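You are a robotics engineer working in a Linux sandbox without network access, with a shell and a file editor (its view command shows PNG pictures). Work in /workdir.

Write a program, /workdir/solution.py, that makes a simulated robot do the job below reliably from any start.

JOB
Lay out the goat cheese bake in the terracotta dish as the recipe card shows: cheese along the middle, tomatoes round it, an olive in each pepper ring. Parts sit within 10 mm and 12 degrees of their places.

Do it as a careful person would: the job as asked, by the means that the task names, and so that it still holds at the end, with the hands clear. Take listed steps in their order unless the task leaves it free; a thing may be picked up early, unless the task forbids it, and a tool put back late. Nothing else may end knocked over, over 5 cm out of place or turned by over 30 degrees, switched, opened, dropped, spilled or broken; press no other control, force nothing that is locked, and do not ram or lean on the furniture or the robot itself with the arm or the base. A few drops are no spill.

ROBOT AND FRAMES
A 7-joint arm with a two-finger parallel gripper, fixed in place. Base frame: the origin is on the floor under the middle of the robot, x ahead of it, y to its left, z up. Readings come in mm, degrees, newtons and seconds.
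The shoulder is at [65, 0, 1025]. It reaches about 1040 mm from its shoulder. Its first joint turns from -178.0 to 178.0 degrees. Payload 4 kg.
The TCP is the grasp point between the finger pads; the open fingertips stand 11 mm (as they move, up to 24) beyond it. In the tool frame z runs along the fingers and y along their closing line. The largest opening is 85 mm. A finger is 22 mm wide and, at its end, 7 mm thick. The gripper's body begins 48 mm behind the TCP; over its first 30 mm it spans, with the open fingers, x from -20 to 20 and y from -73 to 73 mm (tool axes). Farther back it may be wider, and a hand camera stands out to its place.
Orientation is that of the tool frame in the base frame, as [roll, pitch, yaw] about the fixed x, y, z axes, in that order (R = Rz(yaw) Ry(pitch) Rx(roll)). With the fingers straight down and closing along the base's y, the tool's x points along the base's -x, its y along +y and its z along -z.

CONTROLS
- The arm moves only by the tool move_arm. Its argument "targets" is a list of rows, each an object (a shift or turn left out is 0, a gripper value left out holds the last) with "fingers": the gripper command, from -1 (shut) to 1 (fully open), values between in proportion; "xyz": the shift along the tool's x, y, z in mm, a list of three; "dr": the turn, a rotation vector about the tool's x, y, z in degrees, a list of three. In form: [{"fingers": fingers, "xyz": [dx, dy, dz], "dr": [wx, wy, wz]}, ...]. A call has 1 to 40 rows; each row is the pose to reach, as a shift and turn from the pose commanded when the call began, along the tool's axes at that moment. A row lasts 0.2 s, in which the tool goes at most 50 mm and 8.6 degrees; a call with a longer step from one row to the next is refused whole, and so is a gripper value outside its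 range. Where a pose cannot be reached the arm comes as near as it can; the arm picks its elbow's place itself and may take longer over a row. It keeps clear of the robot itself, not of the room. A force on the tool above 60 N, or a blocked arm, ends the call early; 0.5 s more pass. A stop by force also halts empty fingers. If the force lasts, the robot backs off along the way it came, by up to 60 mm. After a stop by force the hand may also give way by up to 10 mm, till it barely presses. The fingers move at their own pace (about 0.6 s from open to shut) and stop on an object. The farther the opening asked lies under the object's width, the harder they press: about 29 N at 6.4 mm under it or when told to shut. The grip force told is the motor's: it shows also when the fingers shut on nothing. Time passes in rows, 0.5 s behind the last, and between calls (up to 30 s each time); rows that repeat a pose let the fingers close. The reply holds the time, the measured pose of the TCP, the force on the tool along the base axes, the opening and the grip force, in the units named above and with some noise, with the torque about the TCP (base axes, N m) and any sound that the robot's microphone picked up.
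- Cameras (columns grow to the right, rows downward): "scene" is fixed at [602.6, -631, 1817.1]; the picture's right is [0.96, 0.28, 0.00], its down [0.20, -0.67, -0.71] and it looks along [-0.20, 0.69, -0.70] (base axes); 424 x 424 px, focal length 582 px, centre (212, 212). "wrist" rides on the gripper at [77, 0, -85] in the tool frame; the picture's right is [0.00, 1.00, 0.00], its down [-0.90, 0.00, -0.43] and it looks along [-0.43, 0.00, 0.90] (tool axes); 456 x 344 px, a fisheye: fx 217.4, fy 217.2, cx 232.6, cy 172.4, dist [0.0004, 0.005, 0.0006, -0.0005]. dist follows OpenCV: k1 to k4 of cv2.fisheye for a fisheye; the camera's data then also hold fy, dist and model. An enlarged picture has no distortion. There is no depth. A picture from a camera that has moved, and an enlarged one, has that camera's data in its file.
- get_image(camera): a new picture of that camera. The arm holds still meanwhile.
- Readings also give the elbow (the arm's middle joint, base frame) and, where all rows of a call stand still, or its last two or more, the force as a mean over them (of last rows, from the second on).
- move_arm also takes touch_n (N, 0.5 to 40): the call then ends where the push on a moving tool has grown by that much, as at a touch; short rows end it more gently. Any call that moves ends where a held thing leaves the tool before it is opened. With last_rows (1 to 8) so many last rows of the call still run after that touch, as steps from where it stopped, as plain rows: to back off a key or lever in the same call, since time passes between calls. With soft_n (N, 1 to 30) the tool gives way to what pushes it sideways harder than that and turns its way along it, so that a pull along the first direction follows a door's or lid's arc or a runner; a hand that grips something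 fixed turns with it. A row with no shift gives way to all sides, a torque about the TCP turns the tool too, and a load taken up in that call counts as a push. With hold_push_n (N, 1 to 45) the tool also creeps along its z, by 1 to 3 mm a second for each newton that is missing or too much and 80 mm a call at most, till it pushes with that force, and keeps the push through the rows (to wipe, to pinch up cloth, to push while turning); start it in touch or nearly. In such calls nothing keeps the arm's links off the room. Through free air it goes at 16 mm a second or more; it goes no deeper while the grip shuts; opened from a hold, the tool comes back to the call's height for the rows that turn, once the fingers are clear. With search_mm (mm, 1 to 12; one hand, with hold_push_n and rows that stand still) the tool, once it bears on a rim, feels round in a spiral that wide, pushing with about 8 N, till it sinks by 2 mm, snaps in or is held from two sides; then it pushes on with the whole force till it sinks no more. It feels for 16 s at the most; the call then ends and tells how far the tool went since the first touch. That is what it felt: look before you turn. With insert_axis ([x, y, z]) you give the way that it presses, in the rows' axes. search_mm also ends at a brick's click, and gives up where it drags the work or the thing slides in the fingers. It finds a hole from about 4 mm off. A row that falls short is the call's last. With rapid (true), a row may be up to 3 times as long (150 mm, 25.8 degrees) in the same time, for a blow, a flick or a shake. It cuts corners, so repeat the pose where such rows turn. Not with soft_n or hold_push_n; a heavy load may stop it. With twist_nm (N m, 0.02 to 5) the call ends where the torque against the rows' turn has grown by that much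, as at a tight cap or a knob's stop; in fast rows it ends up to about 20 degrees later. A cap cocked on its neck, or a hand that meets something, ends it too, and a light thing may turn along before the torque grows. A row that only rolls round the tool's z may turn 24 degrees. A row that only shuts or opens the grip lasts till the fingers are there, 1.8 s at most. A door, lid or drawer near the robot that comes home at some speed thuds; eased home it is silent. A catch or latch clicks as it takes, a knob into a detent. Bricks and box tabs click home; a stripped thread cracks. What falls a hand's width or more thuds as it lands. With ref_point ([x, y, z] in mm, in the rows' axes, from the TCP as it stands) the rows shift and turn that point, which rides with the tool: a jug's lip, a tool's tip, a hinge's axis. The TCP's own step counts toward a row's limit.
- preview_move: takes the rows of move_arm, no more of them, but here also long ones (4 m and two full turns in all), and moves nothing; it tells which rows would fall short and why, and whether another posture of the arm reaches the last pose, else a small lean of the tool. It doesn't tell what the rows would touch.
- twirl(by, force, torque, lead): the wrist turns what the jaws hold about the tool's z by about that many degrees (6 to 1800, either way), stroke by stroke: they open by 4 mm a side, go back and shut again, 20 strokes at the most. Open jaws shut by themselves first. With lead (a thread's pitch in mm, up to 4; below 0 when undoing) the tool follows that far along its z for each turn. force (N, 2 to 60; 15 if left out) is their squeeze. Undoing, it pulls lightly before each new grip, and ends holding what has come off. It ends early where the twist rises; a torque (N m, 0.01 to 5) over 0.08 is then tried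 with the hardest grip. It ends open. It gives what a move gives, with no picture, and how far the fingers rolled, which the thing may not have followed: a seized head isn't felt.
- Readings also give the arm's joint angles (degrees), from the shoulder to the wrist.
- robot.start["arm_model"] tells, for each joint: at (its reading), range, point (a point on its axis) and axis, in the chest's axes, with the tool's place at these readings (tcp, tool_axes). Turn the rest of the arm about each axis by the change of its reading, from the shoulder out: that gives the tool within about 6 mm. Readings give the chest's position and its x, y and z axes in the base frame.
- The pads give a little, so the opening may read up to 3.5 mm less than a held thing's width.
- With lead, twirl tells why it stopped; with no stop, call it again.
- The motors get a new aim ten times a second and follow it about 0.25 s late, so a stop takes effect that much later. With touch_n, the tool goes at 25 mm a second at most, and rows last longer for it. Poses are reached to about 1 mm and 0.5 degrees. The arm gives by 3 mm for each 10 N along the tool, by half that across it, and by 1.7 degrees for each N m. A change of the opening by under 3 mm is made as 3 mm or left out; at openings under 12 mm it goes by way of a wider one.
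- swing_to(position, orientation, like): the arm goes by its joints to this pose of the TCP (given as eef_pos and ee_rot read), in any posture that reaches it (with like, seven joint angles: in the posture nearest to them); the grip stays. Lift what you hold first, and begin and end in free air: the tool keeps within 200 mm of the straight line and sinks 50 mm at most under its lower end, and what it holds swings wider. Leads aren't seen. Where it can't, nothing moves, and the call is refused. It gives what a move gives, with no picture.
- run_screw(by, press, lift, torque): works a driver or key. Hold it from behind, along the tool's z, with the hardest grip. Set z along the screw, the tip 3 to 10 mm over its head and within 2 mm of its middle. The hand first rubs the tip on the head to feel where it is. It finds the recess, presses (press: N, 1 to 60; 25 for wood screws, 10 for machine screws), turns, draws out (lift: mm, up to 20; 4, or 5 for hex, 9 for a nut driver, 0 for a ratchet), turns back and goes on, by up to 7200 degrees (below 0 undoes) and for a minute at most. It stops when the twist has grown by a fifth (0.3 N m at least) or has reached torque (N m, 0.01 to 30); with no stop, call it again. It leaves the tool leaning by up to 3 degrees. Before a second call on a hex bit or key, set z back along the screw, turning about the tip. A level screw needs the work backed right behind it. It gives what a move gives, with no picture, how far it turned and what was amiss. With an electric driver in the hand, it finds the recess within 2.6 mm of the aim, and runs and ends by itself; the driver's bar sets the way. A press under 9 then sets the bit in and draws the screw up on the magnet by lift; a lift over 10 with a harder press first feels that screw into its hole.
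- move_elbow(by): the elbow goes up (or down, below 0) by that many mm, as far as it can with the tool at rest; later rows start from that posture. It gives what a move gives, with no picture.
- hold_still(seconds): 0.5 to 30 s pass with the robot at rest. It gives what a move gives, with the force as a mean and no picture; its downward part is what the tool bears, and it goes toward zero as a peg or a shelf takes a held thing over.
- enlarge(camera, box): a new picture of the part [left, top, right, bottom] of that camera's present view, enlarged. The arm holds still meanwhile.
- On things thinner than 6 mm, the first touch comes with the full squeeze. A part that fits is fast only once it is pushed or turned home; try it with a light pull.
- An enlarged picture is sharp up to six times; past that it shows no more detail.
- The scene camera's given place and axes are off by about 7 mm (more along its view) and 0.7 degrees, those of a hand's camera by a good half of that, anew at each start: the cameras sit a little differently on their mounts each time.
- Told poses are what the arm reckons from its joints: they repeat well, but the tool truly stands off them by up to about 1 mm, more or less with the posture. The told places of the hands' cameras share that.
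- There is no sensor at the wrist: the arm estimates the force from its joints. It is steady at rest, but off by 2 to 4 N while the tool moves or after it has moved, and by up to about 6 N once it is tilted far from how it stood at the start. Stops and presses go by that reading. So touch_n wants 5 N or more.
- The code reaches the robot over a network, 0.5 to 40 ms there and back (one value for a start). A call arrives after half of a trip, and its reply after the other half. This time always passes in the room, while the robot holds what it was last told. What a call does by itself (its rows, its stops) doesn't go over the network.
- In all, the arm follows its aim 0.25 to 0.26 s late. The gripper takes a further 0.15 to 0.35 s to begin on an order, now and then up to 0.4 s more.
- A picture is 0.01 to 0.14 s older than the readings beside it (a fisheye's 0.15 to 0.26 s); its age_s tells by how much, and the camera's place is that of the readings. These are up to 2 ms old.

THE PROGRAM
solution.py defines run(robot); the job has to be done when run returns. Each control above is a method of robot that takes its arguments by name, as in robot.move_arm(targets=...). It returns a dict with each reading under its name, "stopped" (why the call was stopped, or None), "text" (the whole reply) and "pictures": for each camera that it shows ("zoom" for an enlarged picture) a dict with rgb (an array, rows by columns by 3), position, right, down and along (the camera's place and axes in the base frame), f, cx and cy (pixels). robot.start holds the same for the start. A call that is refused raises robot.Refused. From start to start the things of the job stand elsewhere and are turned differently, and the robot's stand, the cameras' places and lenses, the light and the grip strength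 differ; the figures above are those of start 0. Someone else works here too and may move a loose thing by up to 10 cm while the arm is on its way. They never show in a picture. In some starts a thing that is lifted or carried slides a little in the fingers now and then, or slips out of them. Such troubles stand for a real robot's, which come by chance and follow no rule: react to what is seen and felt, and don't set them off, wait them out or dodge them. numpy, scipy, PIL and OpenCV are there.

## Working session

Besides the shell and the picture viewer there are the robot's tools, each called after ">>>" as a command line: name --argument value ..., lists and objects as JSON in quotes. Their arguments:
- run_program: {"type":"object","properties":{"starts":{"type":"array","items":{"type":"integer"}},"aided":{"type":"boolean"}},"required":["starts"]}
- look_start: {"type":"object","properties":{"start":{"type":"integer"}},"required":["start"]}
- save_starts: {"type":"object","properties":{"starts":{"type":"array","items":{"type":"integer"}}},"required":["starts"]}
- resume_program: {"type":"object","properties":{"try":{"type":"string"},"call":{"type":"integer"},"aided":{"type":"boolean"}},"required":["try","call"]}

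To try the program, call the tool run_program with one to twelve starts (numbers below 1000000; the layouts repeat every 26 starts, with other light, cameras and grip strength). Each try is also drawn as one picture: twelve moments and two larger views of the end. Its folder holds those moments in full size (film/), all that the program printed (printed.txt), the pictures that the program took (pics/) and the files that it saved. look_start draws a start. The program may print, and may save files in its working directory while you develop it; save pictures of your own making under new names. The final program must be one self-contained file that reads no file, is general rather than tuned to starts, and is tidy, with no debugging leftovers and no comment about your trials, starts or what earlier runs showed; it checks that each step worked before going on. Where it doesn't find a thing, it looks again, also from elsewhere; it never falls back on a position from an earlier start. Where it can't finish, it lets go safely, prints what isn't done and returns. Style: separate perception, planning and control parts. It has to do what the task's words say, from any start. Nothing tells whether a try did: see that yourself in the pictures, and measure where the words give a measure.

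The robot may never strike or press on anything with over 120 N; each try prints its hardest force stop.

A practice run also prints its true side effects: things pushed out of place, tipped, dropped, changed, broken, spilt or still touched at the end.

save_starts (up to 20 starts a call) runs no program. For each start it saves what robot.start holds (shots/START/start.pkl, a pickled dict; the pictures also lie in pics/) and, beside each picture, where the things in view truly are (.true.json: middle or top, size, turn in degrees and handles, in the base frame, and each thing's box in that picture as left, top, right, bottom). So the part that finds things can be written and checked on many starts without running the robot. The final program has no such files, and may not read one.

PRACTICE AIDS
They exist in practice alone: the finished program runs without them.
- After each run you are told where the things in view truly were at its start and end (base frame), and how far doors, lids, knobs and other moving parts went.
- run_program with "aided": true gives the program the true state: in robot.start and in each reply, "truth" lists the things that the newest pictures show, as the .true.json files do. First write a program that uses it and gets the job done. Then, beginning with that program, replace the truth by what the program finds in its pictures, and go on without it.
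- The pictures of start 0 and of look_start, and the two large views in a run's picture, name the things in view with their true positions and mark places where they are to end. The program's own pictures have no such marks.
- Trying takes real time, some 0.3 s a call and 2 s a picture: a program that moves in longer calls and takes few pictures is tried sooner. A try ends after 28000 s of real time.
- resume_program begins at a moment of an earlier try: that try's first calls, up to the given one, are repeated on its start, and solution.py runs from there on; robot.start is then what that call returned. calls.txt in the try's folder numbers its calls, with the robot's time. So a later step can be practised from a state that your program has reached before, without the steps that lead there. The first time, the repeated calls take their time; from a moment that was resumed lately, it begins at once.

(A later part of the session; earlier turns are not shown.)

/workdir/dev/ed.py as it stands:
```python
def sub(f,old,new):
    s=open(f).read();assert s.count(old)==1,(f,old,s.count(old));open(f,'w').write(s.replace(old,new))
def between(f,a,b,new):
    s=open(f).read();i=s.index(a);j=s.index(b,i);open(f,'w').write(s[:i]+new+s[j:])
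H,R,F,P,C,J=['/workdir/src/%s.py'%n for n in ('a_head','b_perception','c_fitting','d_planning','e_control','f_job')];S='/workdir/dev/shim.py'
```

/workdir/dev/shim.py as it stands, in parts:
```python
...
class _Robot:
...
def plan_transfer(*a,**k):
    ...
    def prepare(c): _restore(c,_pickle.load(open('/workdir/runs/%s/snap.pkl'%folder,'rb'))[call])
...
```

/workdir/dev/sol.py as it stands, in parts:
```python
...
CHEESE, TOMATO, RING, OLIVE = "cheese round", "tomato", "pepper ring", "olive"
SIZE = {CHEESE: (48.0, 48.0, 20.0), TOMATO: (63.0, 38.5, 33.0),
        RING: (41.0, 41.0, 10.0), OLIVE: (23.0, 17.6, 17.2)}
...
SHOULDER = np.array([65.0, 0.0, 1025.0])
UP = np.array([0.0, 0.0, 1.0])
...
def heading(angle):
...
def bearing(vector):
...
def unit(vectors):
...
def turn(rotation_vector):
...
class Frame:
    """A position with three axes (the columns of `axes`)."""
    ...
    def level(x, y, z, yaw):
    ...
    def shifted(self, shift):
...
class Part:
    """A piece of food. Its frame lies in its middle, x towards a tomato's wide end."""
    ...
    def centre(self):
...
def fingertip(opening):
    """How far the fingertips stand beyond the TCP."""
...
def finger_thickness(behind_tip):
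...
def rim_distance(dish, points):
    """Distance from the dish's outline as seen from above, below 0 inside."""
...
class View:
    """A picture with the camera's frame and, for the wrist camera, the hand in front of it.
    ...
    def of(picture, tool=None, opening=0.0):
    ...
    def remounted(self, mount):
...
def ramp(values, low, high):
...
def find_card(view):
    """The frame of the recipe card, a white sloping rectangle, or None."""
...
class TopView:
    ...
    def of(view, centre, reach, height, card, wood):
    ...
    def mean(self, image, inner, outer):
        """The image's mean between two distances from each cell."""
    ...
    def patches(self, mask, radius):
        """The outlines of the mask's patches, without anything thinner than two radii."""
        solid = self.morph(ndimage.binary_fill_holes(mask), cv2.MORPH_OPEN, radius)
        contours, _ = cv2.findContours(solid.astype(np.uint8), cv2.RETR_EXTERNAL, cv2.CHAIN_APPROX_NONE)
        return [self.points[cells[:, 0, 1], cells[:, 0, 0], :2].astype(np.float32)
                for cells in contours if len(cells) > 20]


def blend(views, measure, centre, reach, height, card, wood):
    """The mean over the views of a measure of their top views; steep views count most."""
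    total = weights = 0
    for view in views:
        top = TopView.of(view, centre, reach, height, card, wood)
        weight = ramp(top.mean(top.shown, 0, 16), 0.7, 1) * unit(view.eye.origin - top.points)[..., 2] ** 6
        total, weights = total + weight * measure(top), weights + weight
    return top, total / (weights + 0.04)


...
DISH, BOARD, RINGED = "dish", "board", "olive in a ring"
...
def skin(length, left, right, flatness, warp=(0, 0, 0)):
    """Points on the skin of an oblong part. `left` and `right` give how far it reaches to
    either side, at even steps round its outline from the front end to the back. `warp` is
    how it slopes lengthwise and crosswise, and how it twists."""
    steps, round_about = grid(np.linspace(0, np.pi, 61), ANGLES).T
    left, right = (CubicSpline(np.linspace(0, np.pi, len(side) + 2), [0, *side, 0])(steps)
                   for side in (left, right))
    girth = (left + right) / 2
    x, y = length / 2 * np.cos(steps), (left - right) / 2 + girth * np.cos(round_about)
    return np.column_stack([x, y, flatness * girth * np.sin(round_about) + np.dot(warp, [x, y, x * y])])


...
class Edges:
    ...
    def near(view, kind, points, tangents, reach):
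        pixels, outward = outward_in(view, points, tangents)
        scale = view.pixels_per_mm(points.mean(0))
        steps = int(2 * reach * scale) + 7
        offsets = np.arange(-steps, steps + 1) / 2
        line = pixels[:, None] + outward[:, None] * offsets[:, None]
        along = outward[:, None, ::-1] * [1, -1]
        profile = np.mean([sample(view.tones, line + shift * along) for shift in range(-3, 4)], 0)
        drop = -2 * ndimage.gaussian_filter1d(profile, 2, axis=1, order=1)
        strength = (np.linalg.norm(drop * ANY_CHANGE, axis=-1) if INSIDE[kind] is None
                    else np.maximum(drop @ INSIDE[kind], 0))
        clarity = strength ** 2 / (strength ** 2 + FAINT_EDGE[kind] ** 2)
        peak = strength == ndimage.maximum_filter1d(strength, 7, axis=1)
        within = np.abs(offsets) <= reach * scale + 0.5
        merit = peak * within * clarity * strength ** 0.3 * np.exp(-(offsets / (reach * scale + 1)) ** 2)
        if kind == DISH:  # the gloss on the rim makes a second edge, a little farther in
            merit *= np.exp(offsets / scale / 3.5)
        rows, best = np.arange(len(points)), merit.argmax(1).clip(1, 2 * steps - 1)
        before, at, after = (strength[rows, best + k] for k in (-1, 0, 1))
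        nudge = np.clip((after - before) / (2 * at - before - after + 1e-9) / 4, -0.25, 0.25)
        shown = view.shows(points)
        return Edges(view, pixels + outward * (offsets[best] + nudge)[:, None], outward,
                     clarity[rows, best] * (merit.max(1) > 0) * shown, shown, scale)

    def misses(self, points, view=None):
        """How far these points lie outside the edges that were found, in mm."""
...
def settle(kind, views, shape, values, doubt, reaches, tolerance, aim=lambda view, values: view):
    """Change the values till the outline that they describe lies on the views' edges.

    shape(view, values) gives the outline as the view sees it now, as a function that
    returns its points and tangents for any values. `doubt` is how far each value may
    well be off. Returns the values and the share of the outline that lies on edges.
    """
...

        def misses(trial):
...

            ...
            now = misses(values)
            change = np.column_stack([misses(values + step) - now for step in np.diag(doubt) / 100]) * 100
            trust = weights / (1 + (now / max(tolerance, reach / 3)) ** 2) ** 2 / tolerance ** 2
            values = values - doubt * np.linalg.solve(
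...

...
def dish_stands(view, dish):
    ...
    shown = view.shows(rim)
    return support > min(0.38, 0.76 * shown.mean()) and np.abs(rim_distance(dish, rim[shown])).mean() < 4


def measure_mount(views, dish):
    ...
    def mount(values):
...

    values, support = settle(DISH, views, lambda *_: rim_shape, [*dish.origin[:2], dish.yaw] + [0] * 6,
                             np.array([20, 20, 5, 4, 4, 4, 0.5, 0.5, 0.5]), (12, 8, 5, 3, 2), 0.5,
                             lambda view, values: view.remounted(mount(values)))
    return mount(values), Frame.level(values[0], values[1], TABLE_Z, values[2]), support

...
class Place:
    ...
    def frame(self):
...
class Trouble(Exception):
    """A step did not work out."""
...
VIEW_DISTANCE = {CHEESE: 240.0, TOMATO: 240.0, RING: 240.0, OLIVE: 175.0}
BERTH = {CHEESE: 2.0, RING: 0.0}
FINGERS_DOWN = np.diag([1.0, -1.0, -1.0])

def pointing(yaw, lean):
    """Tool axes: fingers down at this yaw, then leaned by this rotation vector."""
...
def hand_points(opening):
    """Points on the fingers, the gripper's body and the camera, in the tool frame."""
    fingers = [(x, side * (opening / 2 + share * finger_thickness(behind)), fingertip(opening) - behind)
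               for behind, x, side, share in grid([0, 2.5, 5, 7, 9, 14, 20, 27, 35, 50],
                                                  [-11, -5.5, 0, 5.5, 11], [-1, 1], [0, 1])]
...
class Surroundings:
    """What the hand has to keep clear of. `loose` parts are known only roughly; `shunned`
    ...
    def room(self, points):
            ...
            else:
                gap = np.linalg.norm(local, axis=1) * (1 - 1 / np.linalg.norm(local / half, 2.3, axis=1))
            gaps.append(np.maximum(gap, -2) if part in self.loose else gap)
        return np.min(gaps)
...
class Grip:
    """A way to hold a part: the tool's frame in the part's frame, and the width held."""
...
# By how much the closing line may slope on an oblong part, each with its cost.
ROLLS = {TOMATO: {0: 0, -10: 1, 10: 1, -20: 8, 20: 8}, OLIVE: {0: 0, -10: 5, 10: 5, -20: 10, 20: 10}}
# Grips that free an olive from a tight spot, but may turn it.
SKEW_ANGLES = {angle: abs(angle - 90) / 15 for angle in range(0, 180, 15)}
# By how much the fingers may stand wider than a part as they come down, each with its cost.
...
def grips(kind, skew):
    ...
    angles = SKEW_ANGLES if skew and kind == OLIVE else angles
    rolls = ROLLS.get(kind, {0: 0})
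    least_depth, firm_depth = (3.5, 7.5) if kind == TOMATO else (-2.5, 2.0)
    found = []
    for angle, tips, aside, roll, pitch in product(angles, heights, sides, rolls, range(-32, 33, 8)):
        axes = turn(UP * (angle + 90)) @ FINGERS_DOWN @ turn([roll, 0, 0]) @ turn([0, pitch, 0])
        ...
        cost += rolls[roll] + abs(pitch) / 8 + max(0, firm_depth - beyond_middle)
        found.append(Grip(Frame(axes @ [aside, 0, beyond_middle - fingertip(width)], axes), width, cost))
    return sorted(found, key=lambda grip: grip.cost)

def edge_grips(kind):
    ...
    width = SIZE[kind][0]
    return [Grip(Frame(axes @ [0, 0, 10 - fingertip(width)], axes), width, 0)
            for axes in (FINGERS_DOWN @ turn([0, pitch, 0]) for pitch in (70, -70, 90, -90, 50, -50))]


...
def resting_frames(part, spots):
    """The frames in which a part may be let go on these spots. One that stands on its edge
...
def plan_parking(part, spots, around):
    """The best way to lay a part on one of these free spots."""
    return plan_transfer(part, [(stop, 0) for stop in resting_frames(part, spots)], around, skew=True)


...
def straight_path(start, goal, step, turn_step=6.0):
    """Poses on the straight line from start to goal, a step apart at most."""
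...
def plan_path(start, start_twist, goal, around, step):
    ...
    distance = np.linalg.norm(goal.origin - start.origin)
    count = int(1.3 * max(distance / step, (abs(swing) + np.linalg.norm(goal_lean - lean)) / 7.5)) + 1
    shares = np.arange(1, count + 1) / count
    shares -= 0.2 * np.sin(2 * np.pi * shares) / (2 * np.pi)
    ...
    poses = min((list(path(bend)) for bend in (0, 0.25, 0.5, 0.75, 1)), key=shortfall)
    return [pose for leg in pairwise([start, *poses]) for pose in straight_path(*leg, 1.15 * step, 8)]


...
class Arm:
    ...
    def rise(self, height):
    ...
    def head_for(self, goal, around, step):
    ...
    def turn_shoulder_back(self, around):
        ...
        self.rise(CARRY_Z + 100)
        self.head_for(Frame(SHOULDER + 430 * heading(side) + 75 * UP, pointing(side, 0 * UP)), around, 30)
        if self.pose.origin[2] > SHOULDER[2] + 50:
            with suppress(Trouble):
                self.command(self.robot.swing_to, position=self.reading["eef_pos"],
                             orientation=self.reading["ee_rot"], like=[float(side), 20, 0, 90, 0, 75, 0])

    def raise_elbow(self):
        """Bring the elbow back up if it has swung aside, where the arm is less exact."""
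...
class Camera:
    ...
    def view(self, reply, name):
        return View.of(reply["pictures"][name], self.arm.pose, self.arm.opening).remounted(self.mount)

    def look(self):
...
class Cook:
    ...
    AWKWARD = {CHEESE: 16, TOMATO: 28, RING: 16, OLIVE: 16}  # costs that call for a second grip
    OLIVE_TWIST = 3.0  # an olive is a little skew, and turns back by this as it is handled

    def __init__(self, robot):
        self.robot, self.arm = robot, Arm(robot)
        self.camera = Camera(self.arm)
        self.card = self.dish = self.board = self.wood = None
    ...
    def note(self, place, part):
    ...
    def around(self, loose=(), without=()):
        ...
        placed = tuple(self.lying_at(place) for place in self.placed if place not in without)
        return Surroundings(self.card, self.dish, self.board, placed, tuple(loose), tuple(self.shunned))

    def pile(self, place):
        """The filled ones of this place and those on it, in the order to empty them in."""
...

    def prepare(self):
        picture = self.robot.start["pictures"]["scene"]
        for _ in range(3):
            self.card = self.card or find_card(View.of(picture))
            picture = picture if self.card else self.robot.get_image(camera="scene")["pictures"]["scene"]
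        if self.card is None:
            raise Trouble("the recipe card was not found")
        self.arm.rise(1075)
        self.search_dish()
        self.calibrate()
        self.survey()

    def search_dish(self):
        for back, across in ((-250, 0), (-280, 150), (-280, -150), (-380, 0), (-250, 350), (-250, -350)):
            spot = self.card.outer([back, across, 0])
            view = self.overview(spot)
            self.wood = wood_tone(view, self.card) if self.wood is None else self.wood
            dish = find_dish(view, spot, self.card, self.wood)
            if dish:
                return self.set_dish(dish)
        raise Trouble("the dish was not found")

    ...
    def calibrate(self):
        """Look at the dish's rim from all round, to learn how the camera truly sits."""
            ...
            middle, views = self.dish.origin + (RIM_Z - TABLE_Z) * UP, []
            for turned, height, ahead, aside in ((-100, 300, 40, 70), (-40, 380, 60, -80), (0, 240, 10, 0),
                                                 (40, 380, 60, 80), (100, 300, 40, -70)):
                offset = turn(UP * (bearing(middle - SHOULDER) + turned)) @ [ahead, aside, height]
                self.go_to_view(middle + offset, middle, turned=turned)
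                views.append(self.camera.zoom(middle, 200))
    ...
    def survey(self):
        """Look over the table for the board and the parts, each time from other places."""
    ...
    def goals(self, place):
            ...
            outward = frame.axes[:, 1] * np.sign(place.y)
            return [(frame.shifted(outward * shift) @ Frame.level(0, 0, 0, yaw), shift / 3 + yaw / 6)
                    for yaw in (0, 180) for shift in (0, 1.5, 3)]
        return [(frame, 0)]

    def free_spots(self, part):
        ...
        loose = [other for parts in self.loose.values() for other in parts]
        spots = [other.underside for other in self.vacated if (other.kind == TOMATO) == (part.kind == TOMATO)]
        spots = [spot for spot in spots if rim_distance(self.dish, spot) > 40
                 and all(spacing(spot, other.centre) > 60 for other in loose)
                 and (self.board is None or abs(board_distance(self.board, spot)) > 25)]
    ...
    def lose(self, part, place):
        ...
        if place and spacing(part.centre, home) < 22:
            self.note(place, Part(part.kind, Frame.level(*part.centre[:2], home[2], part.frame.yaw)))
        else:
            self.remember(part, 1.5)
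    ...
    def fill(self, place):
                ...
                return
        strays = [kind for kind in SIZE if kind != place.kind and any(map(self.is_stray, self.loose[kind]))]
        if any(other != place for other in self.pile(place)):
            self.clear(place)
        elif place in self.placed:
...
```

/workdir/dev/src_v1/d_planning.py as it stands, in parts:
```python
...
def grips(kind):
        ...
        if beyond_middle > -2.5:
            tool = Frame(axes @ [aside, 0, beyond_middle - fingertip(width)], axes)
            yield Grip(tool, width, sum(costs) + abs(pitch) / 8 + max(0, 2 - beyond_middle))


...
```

```bash
cd /workdir; cp -r src dev/src_v5; cd dev; cat > tidy1.py <<'E'
from ed import *
sub(R,'''        contours, _ = cv2.findContours(solid.astype(np.uint8), cv2.RETR_EXTERNAL, cv2.CHAIN_APPROX_NONE)
''','''        contours, _ = cv2.findContours(solid.astype(np.uint8), cv2.RETR_EXTERNAL,
                                       cv2.CHAIN_APPROX_NONE)
''')
sub(R,'''        weight = ramp(top.mean(top.shown, 0, 16), 0.7, 1) * unit(view.eye.origin - top.points)[..., 2] ** 6
''','''        steepness = unit(view.eye.origin - top.points)[..., 2]
        weight = ramp(top.mean(top.shown, 0, 16), 0.7, 1) * steepness ** 6
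''')
sub(F,'''    return np.column_stack([x, y, flatness * girth * np.sin(round_about) + np.dot(warp, [x, y, x * y])])
''','''    z = flatness * girth * np.sin(round_about) + np.dot(warp, [x, y, x * y])
    return np.column_stack([x, y, z])
''')
sub(F,'''        merit = peak * within * clarity * strength ** 0.3 * np.exp(-(offsets / (reach * scale + 1)) ** 2)
''','''        nearness = np.exp(-(offsets / (reach * scale + 1)) ** 2)
        merit = peak * within * clarity * strength ** 0.3 * nearness
''')
sub(F,'''            change = np.column_stack([misses(values + step) - now for step in np.diag(doubt) / 100]) * 100
''','''            change = 100 * np.column_stack([misses(values + step) - now
                                            for step in np.diag(doubt) / 100])
''')
sub(F,'''    return support > min(0.38, 0.76 * shown.mean()) and np.abs(rim_distance(dish, rim[shown])).mean() < 4
''','''    return (support > min(0.38, 0.76 * shown.mean())
            and np.abs(rim_distance(dish, rim[shown])).mean() < 4)
''')
sub(F,'''    values, support = settle(DISH, views, lambda *_: rim_shape, [*dish.origin[:2], dish.yaw] + [0] * 6,
                             np.array([20, 20, 5, 4, 4, 4, 0.5, 0.5, 0.5]), (12, 8, 5, 3, 2), 0.5,
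                             lambda view, values: view.remounted(mount(values)))
''','''    guess = [*dish.origin[:2], dish.yaw] + [0] * 6
    doubt = np.array([20, 20, 5, 4, 4, 4, 0.5, 0.5, 0.5])
    values, support = settle(DISH, views, lambda *_: rim_shape, guess, doubt, (12, 8, 5, 3, 2), 0.5,
                             lambda view, values: view.remounted(mount(values)))
''')
sub(P,'''    fingers = [(x, side * (opening / 2 + share * finger_thickness(behind)), fingertip(opening) - behind)
''','''    tip = fingertip(opening)
    fingers = [(x, side * (opening / 2 + share * finger_thickness(behind)), tip - behind)
''')
sub(P,'''                gap = np.linalg.norm(local, axis=1) * (1 - 1 / np.linalg.norm(local / half, 2.3, axis=1))
''','''                radii = np.linalg.norm(local / half, 2.3, axis=1)
                gap = np.linalg.norm(local, axis=1) * (1 - 1 / radii)
''')
sub(P,'''ROLLS = {TOMATO: {0: 0, -10: 1, 10: 1, -20: 8, 20: 8}, OLIVE: {0: 0, -10: 5, 10: 5, -20: 10, 20: 10}}
''','''ROLLS = {TOMATO: {0: 0, -10: 1, 10: 1, -20: 8, 20: 8},
         OLIVE: {0: 0, -10: 5, 10: 5, -20: 10, 20: 10}}
''')
sub(P,'''    rolls = ROLLS.get(kind, {0: 0})
''','''    rolls, pitches = ROLLS.get(kind, {0: 0}), range(-32, 33, 8)
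''')
sub(P,'''product(angles, heights, sides, rolls, range(-32, 33, 8)):''','''product(angles, heights, sides, rolls, pitches):''')
sub(P,'''        found.append(Grip(Frame(axes @ [aside, 0, beyond_middle - fingertip(width)], axes), width, cost))
''','''        tool = Frame(axes @ [aside, 0, beyond_middle - fingertip(width)], axes)
        found.append(Grip(tool, width, cost))
''')
sub(P,'''    return [Grip(Frame(axes @ [0, 0, 10 - fingertip(width)], axes), width, 0)
            for axes in (FINGERS_DOWN @ turn([0, pitch, 0]) for pitch in (70, -70, 90, -90, 50, -50))]
''','''    turns = [FINGERS_DOWN @ turn([0, pitch, 0]) for pitch in (70, -70, 90, -90, 50, -50)]
    return [Grip(Frame(axes @ [0, 0, 10 - fingertip(width)], axes), width, 0) for axes in turns]
''')
sub(P,'''    return plan_transfer(part, [(stop, 0) for stop in resting_frames(part, spots)], around, skew=True)
''','''    stops = [(stop, 0) for stop in resting_frames(part, spots)]
    return plan_transfer(part, stops, around, skew=True)
''')
sub(P,'''    count = int(1.3 * max(distance / step, (abs(swing) + np.linalg.norm(goal_lean - lean)) / 7.5)) + 1
''','''    angle = abs(swing) + np.linalg.norm(goal_lean - lean)
    count = int(1.3 * max(distance / step, angle / 7.5)) + 1
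''')
sub(P,'''    return [pose for leg in pairwise([start, *poses]) for pose in straight_path(*leg, 1.15 * step, 8)]
''','''    legs = pairwise([start, *poses])
    return [pose for leg in legs for pose in straight_path(*leg, 1.15 * step, 8)]
''')
sub(P,'''BERTH = {CHEESE: 2.0, RING: 0.0}
''','''BERTH = {CHEESE: 2.0, RING: 0.0}  # extra room that the fingers leave beside a round part
''')
sub(C,'''        self.head_for(Frame(SHOULDER + 430 * heading(side) + 75 * UP, pointing(side, 0 * UP)), around, 30)
''','''        aloft = Frame(SHOULDER + 430 * heading(side) + 75 * UP, pointing(side, 0 * UP))
        self.head_for(aloft, around, 30)
''')
sub(C,'''                             orientation=self.reading["ee_rot"], like=[float(side), 20, 0, 90, 0, 75, 0])
''','''                             orientation=self.reading["ee_rot"],
                             like=[float(side), 20, 0, 90, 0, 75, 0])
''')
sub(C,'''        return View.of(reply["pictures"][name], self.arm.pose, self.arm.opening).remounted(self.mount)
''','''        as_told = View.of(reply["pictures"][name], self.arm.pose, self.arm.opening)
        return as_told.remounted(self.mount)
''')
sub(J,'''        return Surroundings(self.card, self.dish, self.board, placed, tuple(loose), tuple(self.shunned))
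''','''        return Surroundings(self.card, self.dish, self.board,
                            placed, tuple(loose), tuple(self.shunned))
''')
sub(J,'''    def prepare(self):
        picture = self.robot.start["pictures"]["scene"]
        for _ in range(3):
            self.card = self.card or find_card(View.of(picture))
            picture = picture if self.card else self.robot.get_image(camera="scene")["pictures"]["scene"]
        if self.card is None:
            raise Trouble("the recipe card was not found")
        self.arm.rise(1075)
        self.search_dish()
        self.calibrate()
        self.survey()

    def search_dish(self):
        for back, across in ((-250, 0), (-280, 150), (-280, -150), (-380, 0), (-250, 350), (-250, -350)):
''','''    def prepare(self):
        self.search_card()
        self.arm.rise(1075)
        self.search_dish()
        self.calibrate()
        self.survey()

    def search_card(self):
        reply = self.robot.start
        for _ in range(3):
            self.card = find_card(View.of(reply["pictures"]["scene"]))
            if self.card:
                return
            reply = self.robot.get_image(camera="scene")
        raise Trouble("the recipe card was not found")

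    def search_dish(self):
        """Look for the dish in front of the card, then farther afield."""
        for back, across in ((-250, 0), (-280, 150), (-280, -150), (-380, 0),
                             (-250, 350), (-250, -350)):
''')
sub(J,'''            for turned, height, ahead, aside in ((-100, 300, 40, 70), (-40, 380, 60, -80), (0, 240, 10, 0),
                                                 (40, 380, 60, 80), (100, 300, 40, -70)):
                offset = turn(UP * (bearing(middle - SHOULDER) + turned)) @ [ahead, aside, height]
''','''            for turned, eye in self.RIM_VIEWS.items():
                offset = turn(UP * (bearing(middle - SHOULDER) + turned)) @ eye
''')
sub(J,'''    OLIVE_TWIST = 3.0  # an olive is a little skew, and turns back by this as it is handled
''','''    OLIVE_TWIST = 3.0  # an olive is a little skew, and turns back by this as it is handled
    # For each turn of the hand, where the camera stands over the dish to see its rim.
    RIM_VIEWS = {-100: (40, 70, 300), -40: (60, -80, 380), 0: (10, 0, 240),
                 40: (60, 80, 380), 100: (40, -70, 300)}
''')
sub(J,'''            return [(frame.shifted(outward * shift) @ Frame.level(0, 0, 0, yaw), shift / 3 + yaw / 6)
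                    for yaw in (0, 180) for shift in (0, 1.5, 3)]
''','''            return [(frame.shifted(outward * shift) @ Frame.level(0, 0, 0, yaw),
                     shift / 3 + yaw / 6) for yaw in (0, 180) for shift in (0, 1.5, 3)]
''')
sub(J,'''        spots = [other.underside for other in self.vacated if (other.kind == TOMATO) == (part.kind == TOMATO)]
''','''        spots = [other.underside for other in self.vacated
                 if (other.kind == TOMATO) == (part.kind == TOMATO)]
''')
sub(J,'''            self.note(place, Part(part.kind, Frame.level(*part.centre[:2], home[2], part.frame.yaw)))
''','''            roughly = Frame.level(*part.centre[:2], home[2], part.frame.yaw)
            self.note(place, Part(part.kind, roughly))
''')
sub(J,'''        strays = [kind for kind in SIZE if kind != place.kind and any(map(self.is_stray, self.loose[kind]))]
''','''        strays = [kind for kind in SIZE
                  if kind != place.kind and any(map(self.is_stray, self.loose[kind]))]
''')
E
python3 tidy1.py; cd ..; awk 'length>100 {print FILENAME": "FNR": "$0}' src/*.py; cat dev/build.py; cat dev/shim.py | head -120; python3 -m pyflakes --version 2>&1 | head -1
```

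```text
import glob,sys
def source(): return ''.join(open(f).read() for f in sorted(glob.glob('/workdir/src/*.py'))).rstrip('\n')+'\n'
if __name__=='__main__':
    s=source()
    for f in sys.argv[1:]: s+='\n\n'+open(f).read()
    open('/workdir/solution.py','w').write(s)
# ---- development logging (not part of the final program) ----
import pickle as _pickle, time as _time, traceback as _tb
_LOG=[];_TXT=open('trace.txt','w');_STATE={}
_KIND={'goat cheese round':CHEESE,'plum tomato':TOMATO,'pepper ring':RING,'black olive':OLIVE}
def _say(*a): print('%6.1f'%_STATE.get('clock',0),*a,file=_TXT,flush=True)
def _vs(part):
    T=[t for t in _STATE.get('truth') or [] if _KIND.get(t['name'])==part.kind]
    s='%s %s yaw %.0f tilt %.0f sc %.2f'%(part.kind[:6],part.centre.round(1),part.frame.yaw,part.frame.tilt,part.score)
    if T:
        t=min(T,key=lambda t:np.linalg.norm(part.centre-t['centre']))
        s+=' | err %s dyaw %.0f truetilt %.0f'%((part.centre-t['centre']).round(1),0 if part.kind in ROUND else wrap(part.frame.yaw-t['yaw'],360 if part.kind==TOMATO else 180),t['tilt'])
    return s
def _held(r):
    if r['gripper_force']<1 or not r.get('truth'): return ''
    tool=Frame(np.array(r['eef_pos'],float),Rotation.from_euler('xyz',r['ee_rot'],degrees=True).as_matrix())
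    t=min(r['truth'],key=lambda t:np.linalg.norm(tool.inner(t['centre'])-[0,0,15]))
    return 'HELD %s yaw %.0f tilt %.0f'%(tool.inner(t['centre']).round(1),wrap(t['yaw']-tool.yaw),t['tilt'])
class _Robot:
    def __init__(s,r): s._r=r;s.start=r.start;s.Refused=r.Refused;s.n=0
    def __getattr__(s,name):
        f=getattr(s._r,name)
        def call(**kw):
            s.n+=1;r=f(**kw);_STATE['clock']=r.get('clock',_STATE.get('clock',0))
            if r.get('truth'): _STATE['truth']=r['truth']
            if name in('get_image','enlarge'):
                who=[fr.name for fr in _tb.extract_stack() if fr.name in vars(Cook)]
                _LOG.append(dict(n=s.n,tag=who[-1],who=who,cam=list(r['pictures'].values())[-1] if name=='get_image' else r['pictures']['zoom'],truth=r.get('truth'),p=_STATE['cook'].arm.reading['eef_pos'],rot=_STATE['cook'].arm.reading['ee_rot'],op=_STATE['cook'].arm.reading['opening'],box=kw.get('box'),mount=_STATE['cook'].camera.mount.origin.tolist()+turn_vector(_STATE['cook'].camera.mount.axes).tolist()))
                _say('  #%d pic'%s.n,len(_LOG)-1,who[-1])
            else:
                snd=[l for l in r['text'].split('\n') if 'sound' in l.lower() or 'thud' in l.lower()]
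                _say('  #%d'%s.n,name,len(kw.get('targets',[])),'T' if 'touch_n' in kw else '',r['eef_pos'],'F',r['contact_force'],'op %.1f/%.1f'%(r['opening'],_STATE['cook'].arm.aimed_opening),'g',r['gripper_force'],'j7',','.join('%d'%r['joint angles'][k] for k in (0,1,2,6)),(r['stopped'] or '')[:60],*snd,_held(r))
            return r
        return call
def _wrap(name,show):
    f=globals()[name]
    def g(*a,**k):
        r=f(*a,**k);_say(name,show(r,*a));return r
    globals()[name]=g
def _idx(views): return [next((i for i in range(len(_LOG)-1,-1,-1) if _LOG[i]['cam'] is v.picture),None) for v in views]
_FITS=[]
def _fit(name):
    def show(r,views,guess,*_):
        _FITS.append((name,_idx(views),guess.kind,guess.frame.origin,guess.frame.axes,r.frame.origin,r.frame.axes,r.score));return _vs(r)
    _wrap(name,show)
_fit('measure_part');_fit('recheck_part')
def _dish(d):
    T=[t for t in _STATE.get('truth') or [] if 'dish' in t['name']]
    return '%s %.1f'%(d.origin[:2].round(1),d.yaw)+(' | err %s %.1f'%((d.origin-T[0]['centre'])[:2].round(1),wrap(d.yaw-T[0]['yaw'],180)) if T else '')
_wrap('measure_dish',lambda r,*a:_dish(r[0])+' sup %.2f'%r[1])
_wrap('measure_mount',lambda r,*a:'%s %s '%(r[0].origin.round(1),turn_vector(r[0].axes).round(2))+_dish(r[1])+' sup %.2f'%r[2])
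_wrap('find_parts',lambda r,v,k,*a:k+' '+' '.join('(%d,%d)%.2f'%(*p.centre[:2],p.score) for p in r))
_PLANS=[]
def _fr(f): return None if f is None else (f.origin,f.axes)
def _plan(r,part,goals,ar):
    pp=lambda p:(p.kind,_fr(p.frame),p.score)
    _PLANS.append(dict(t=_STATE['clock'],part=pp(part),goals=[(_fr(g),c) for g,c in goals],card=_fr(ar.card),dish=_fr(ar.dish),board=_fr(ar.board),placed=[pp(p) for p in ar.placed],loose=[pp(p) for p in ar.loose],shunned=[_fr(p) for p in ar.shunned]))
    if r.cost==np.inf: return 'NONE'
    return 'w %.1f open %.1f cost %.1f/%.1f pick tilt %.0f tw %.0f put tilt %.0f tw %.0f room %.1f %.1f nb %d%s'%(r.grip.width,r.opening,r.grip.cost,r.cost,r.pick.tilt,twist(r.pick),r.put.tilt,twist(r.put),ar.room(r.pick.outer(hand_points(r.opening))),ar.room(r.put.outer(hand_points(r.grip.width+RELEASE_GAP))),len(ar.loose),' NUDGE'*int(r.is_nudge))
_pt=plan_transfer;_pd=plan_detour
def plan_transfer(*a,**k):
    r=_pt(*a,**k)
    if not _STATE.get('detour'): _say('plan_transfer',_plan(r,*a))
    return r
def plan_detour(part,spots,goals,ar):
    _STATE['detour']=1;r=_pd(part,spots,goals,ar);_STATE['detour']=0;_say('plan_detour',len(spots),_plan(r,part,goals,ar));return r
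_init=Cook.__init__
def _i(s,r): _STATE['cook']=s;_init(s,r)
Cook.__init__=_i
_fill=Cook.fill;_SNAP={}
def _snap(c):
    pp=lambda p:(p.kind,_fr(p.frame),p.score)
    return dict(card=_fr(c.card),dish=_fr(c.dish),board=_fr(c.board),wood=c.wood,loose={k:[pp(p) for p in v] for k,v in c.loose.items()},placed={c.places.index(k):pp(p) for k,p in c.placed.items()},vacated=[pp(p) for p in c.vacated],mount=_fr(c.camera.mount),tries=list(c.tries.values()))
def _restore(c,d):
    fr=lambda f:f and Frame(*f);pp=lambda p:Part(p[0],fr(p[1]),p[2])
    c.card,c.dish,c.board,c.wood=fr(d['card']),fr(d['dish']),fr(d['board']),d['wood'];c.camera.mount=fr(d['mount'])
    c.loose={k:[pp(p) for p in v] for k,v in d['loose'].items()};c.placed={c.places[k]:pp(p) for k,p in d['placed'].items()};c.vacated=[pp(p) for p in d['vacated']]
def _resume(folder,call):
    def prepare(c): _restore(c,_pickle.load(open('/workdir/runs/%s/snap.pkl'%folder,'rb'))[call])
    Cook.prepare=prepare;_STATE['resume']=1
def _f(s,place):
    _say('==== FILL',place,'after call',s.robot.n);_SNAP[s.robot.n]=_snap(s)
    try: _fill(s,place)
    except Trouble as t: _say('TROUBLE',t);raise
    _say('RESULT',place,np.round(place.error(s.placed[place].frame),1) if place in s.placed else None)
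Cook.fill=_f
_run=run
def run(robot):
    np.set_printoptions(suppress=True);t0=_time.process_time()
    rb=_Robot(robot)
    if _STATE.get('resume'): rb.start=robot.get_image(camera='wrist')|robot.hold_still(seconds=.5)|{'pictures':robot.get_image(camera='wrist')['pictures']}
    try: _run(rb)
    finally:
        if _STATE.get('truth'):
            T=_STATE['truth']+robot.get_image(camera='scene')['truth'];T=list({(t['name'],*t['centre']):t for t in T}.values());d=[t for t in T if 'dish' in t['name']][-1];c=_STATE['cook']
            D=Frame.level(*d['centre'][:2],TABLE_Z,c.dish.yaw+wrap(d['yaw']-c.dish.yaw,180));out=[];worst=[0,0]
            for pl in recipe():
                g=D@pl.frame;t=min((t for t in T if _KIND.get(t['name'])==pl.kind),key=lambda t:spacing(t['centre'],g.origin));e=np.linalg.norm(g.origin-t['centre']);a=t['tilt'] if pl.kind in ROUND else abs(wrap(t['yaw']-g.yaw,180))
                worst=[max(worst[0],e),max(worst[1],a)];out.append('%s%.0f/%.0f%s'%(pl.kind[0],e,a,'r%d'%t['tilt'] if t['tilt']>6 else ''))
            _say('END worst %.1f %.1f :'%tuple(worst),*out)
        _say('cpu',_time.process_time()-t0);c=_STATE['cook']
        _pickle.dump(_SNAP,open('snap.pkl','wb'));_pickle.dump(_LOG,open('log.pkl','wb'));_pickle.dump(dict(fits=_FITS,plans=_PLANS,card=c.card and (c.card.origin,c.card.axes),wood=c.wood),open('fits.pkl','wb'))
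python3.13: No module named pyflakes
```

```bash
cd /workdir; python3 dev/build.py dev/shim.py; python3 -m py_compile solution.py && echo ok
```

```text
ok
```

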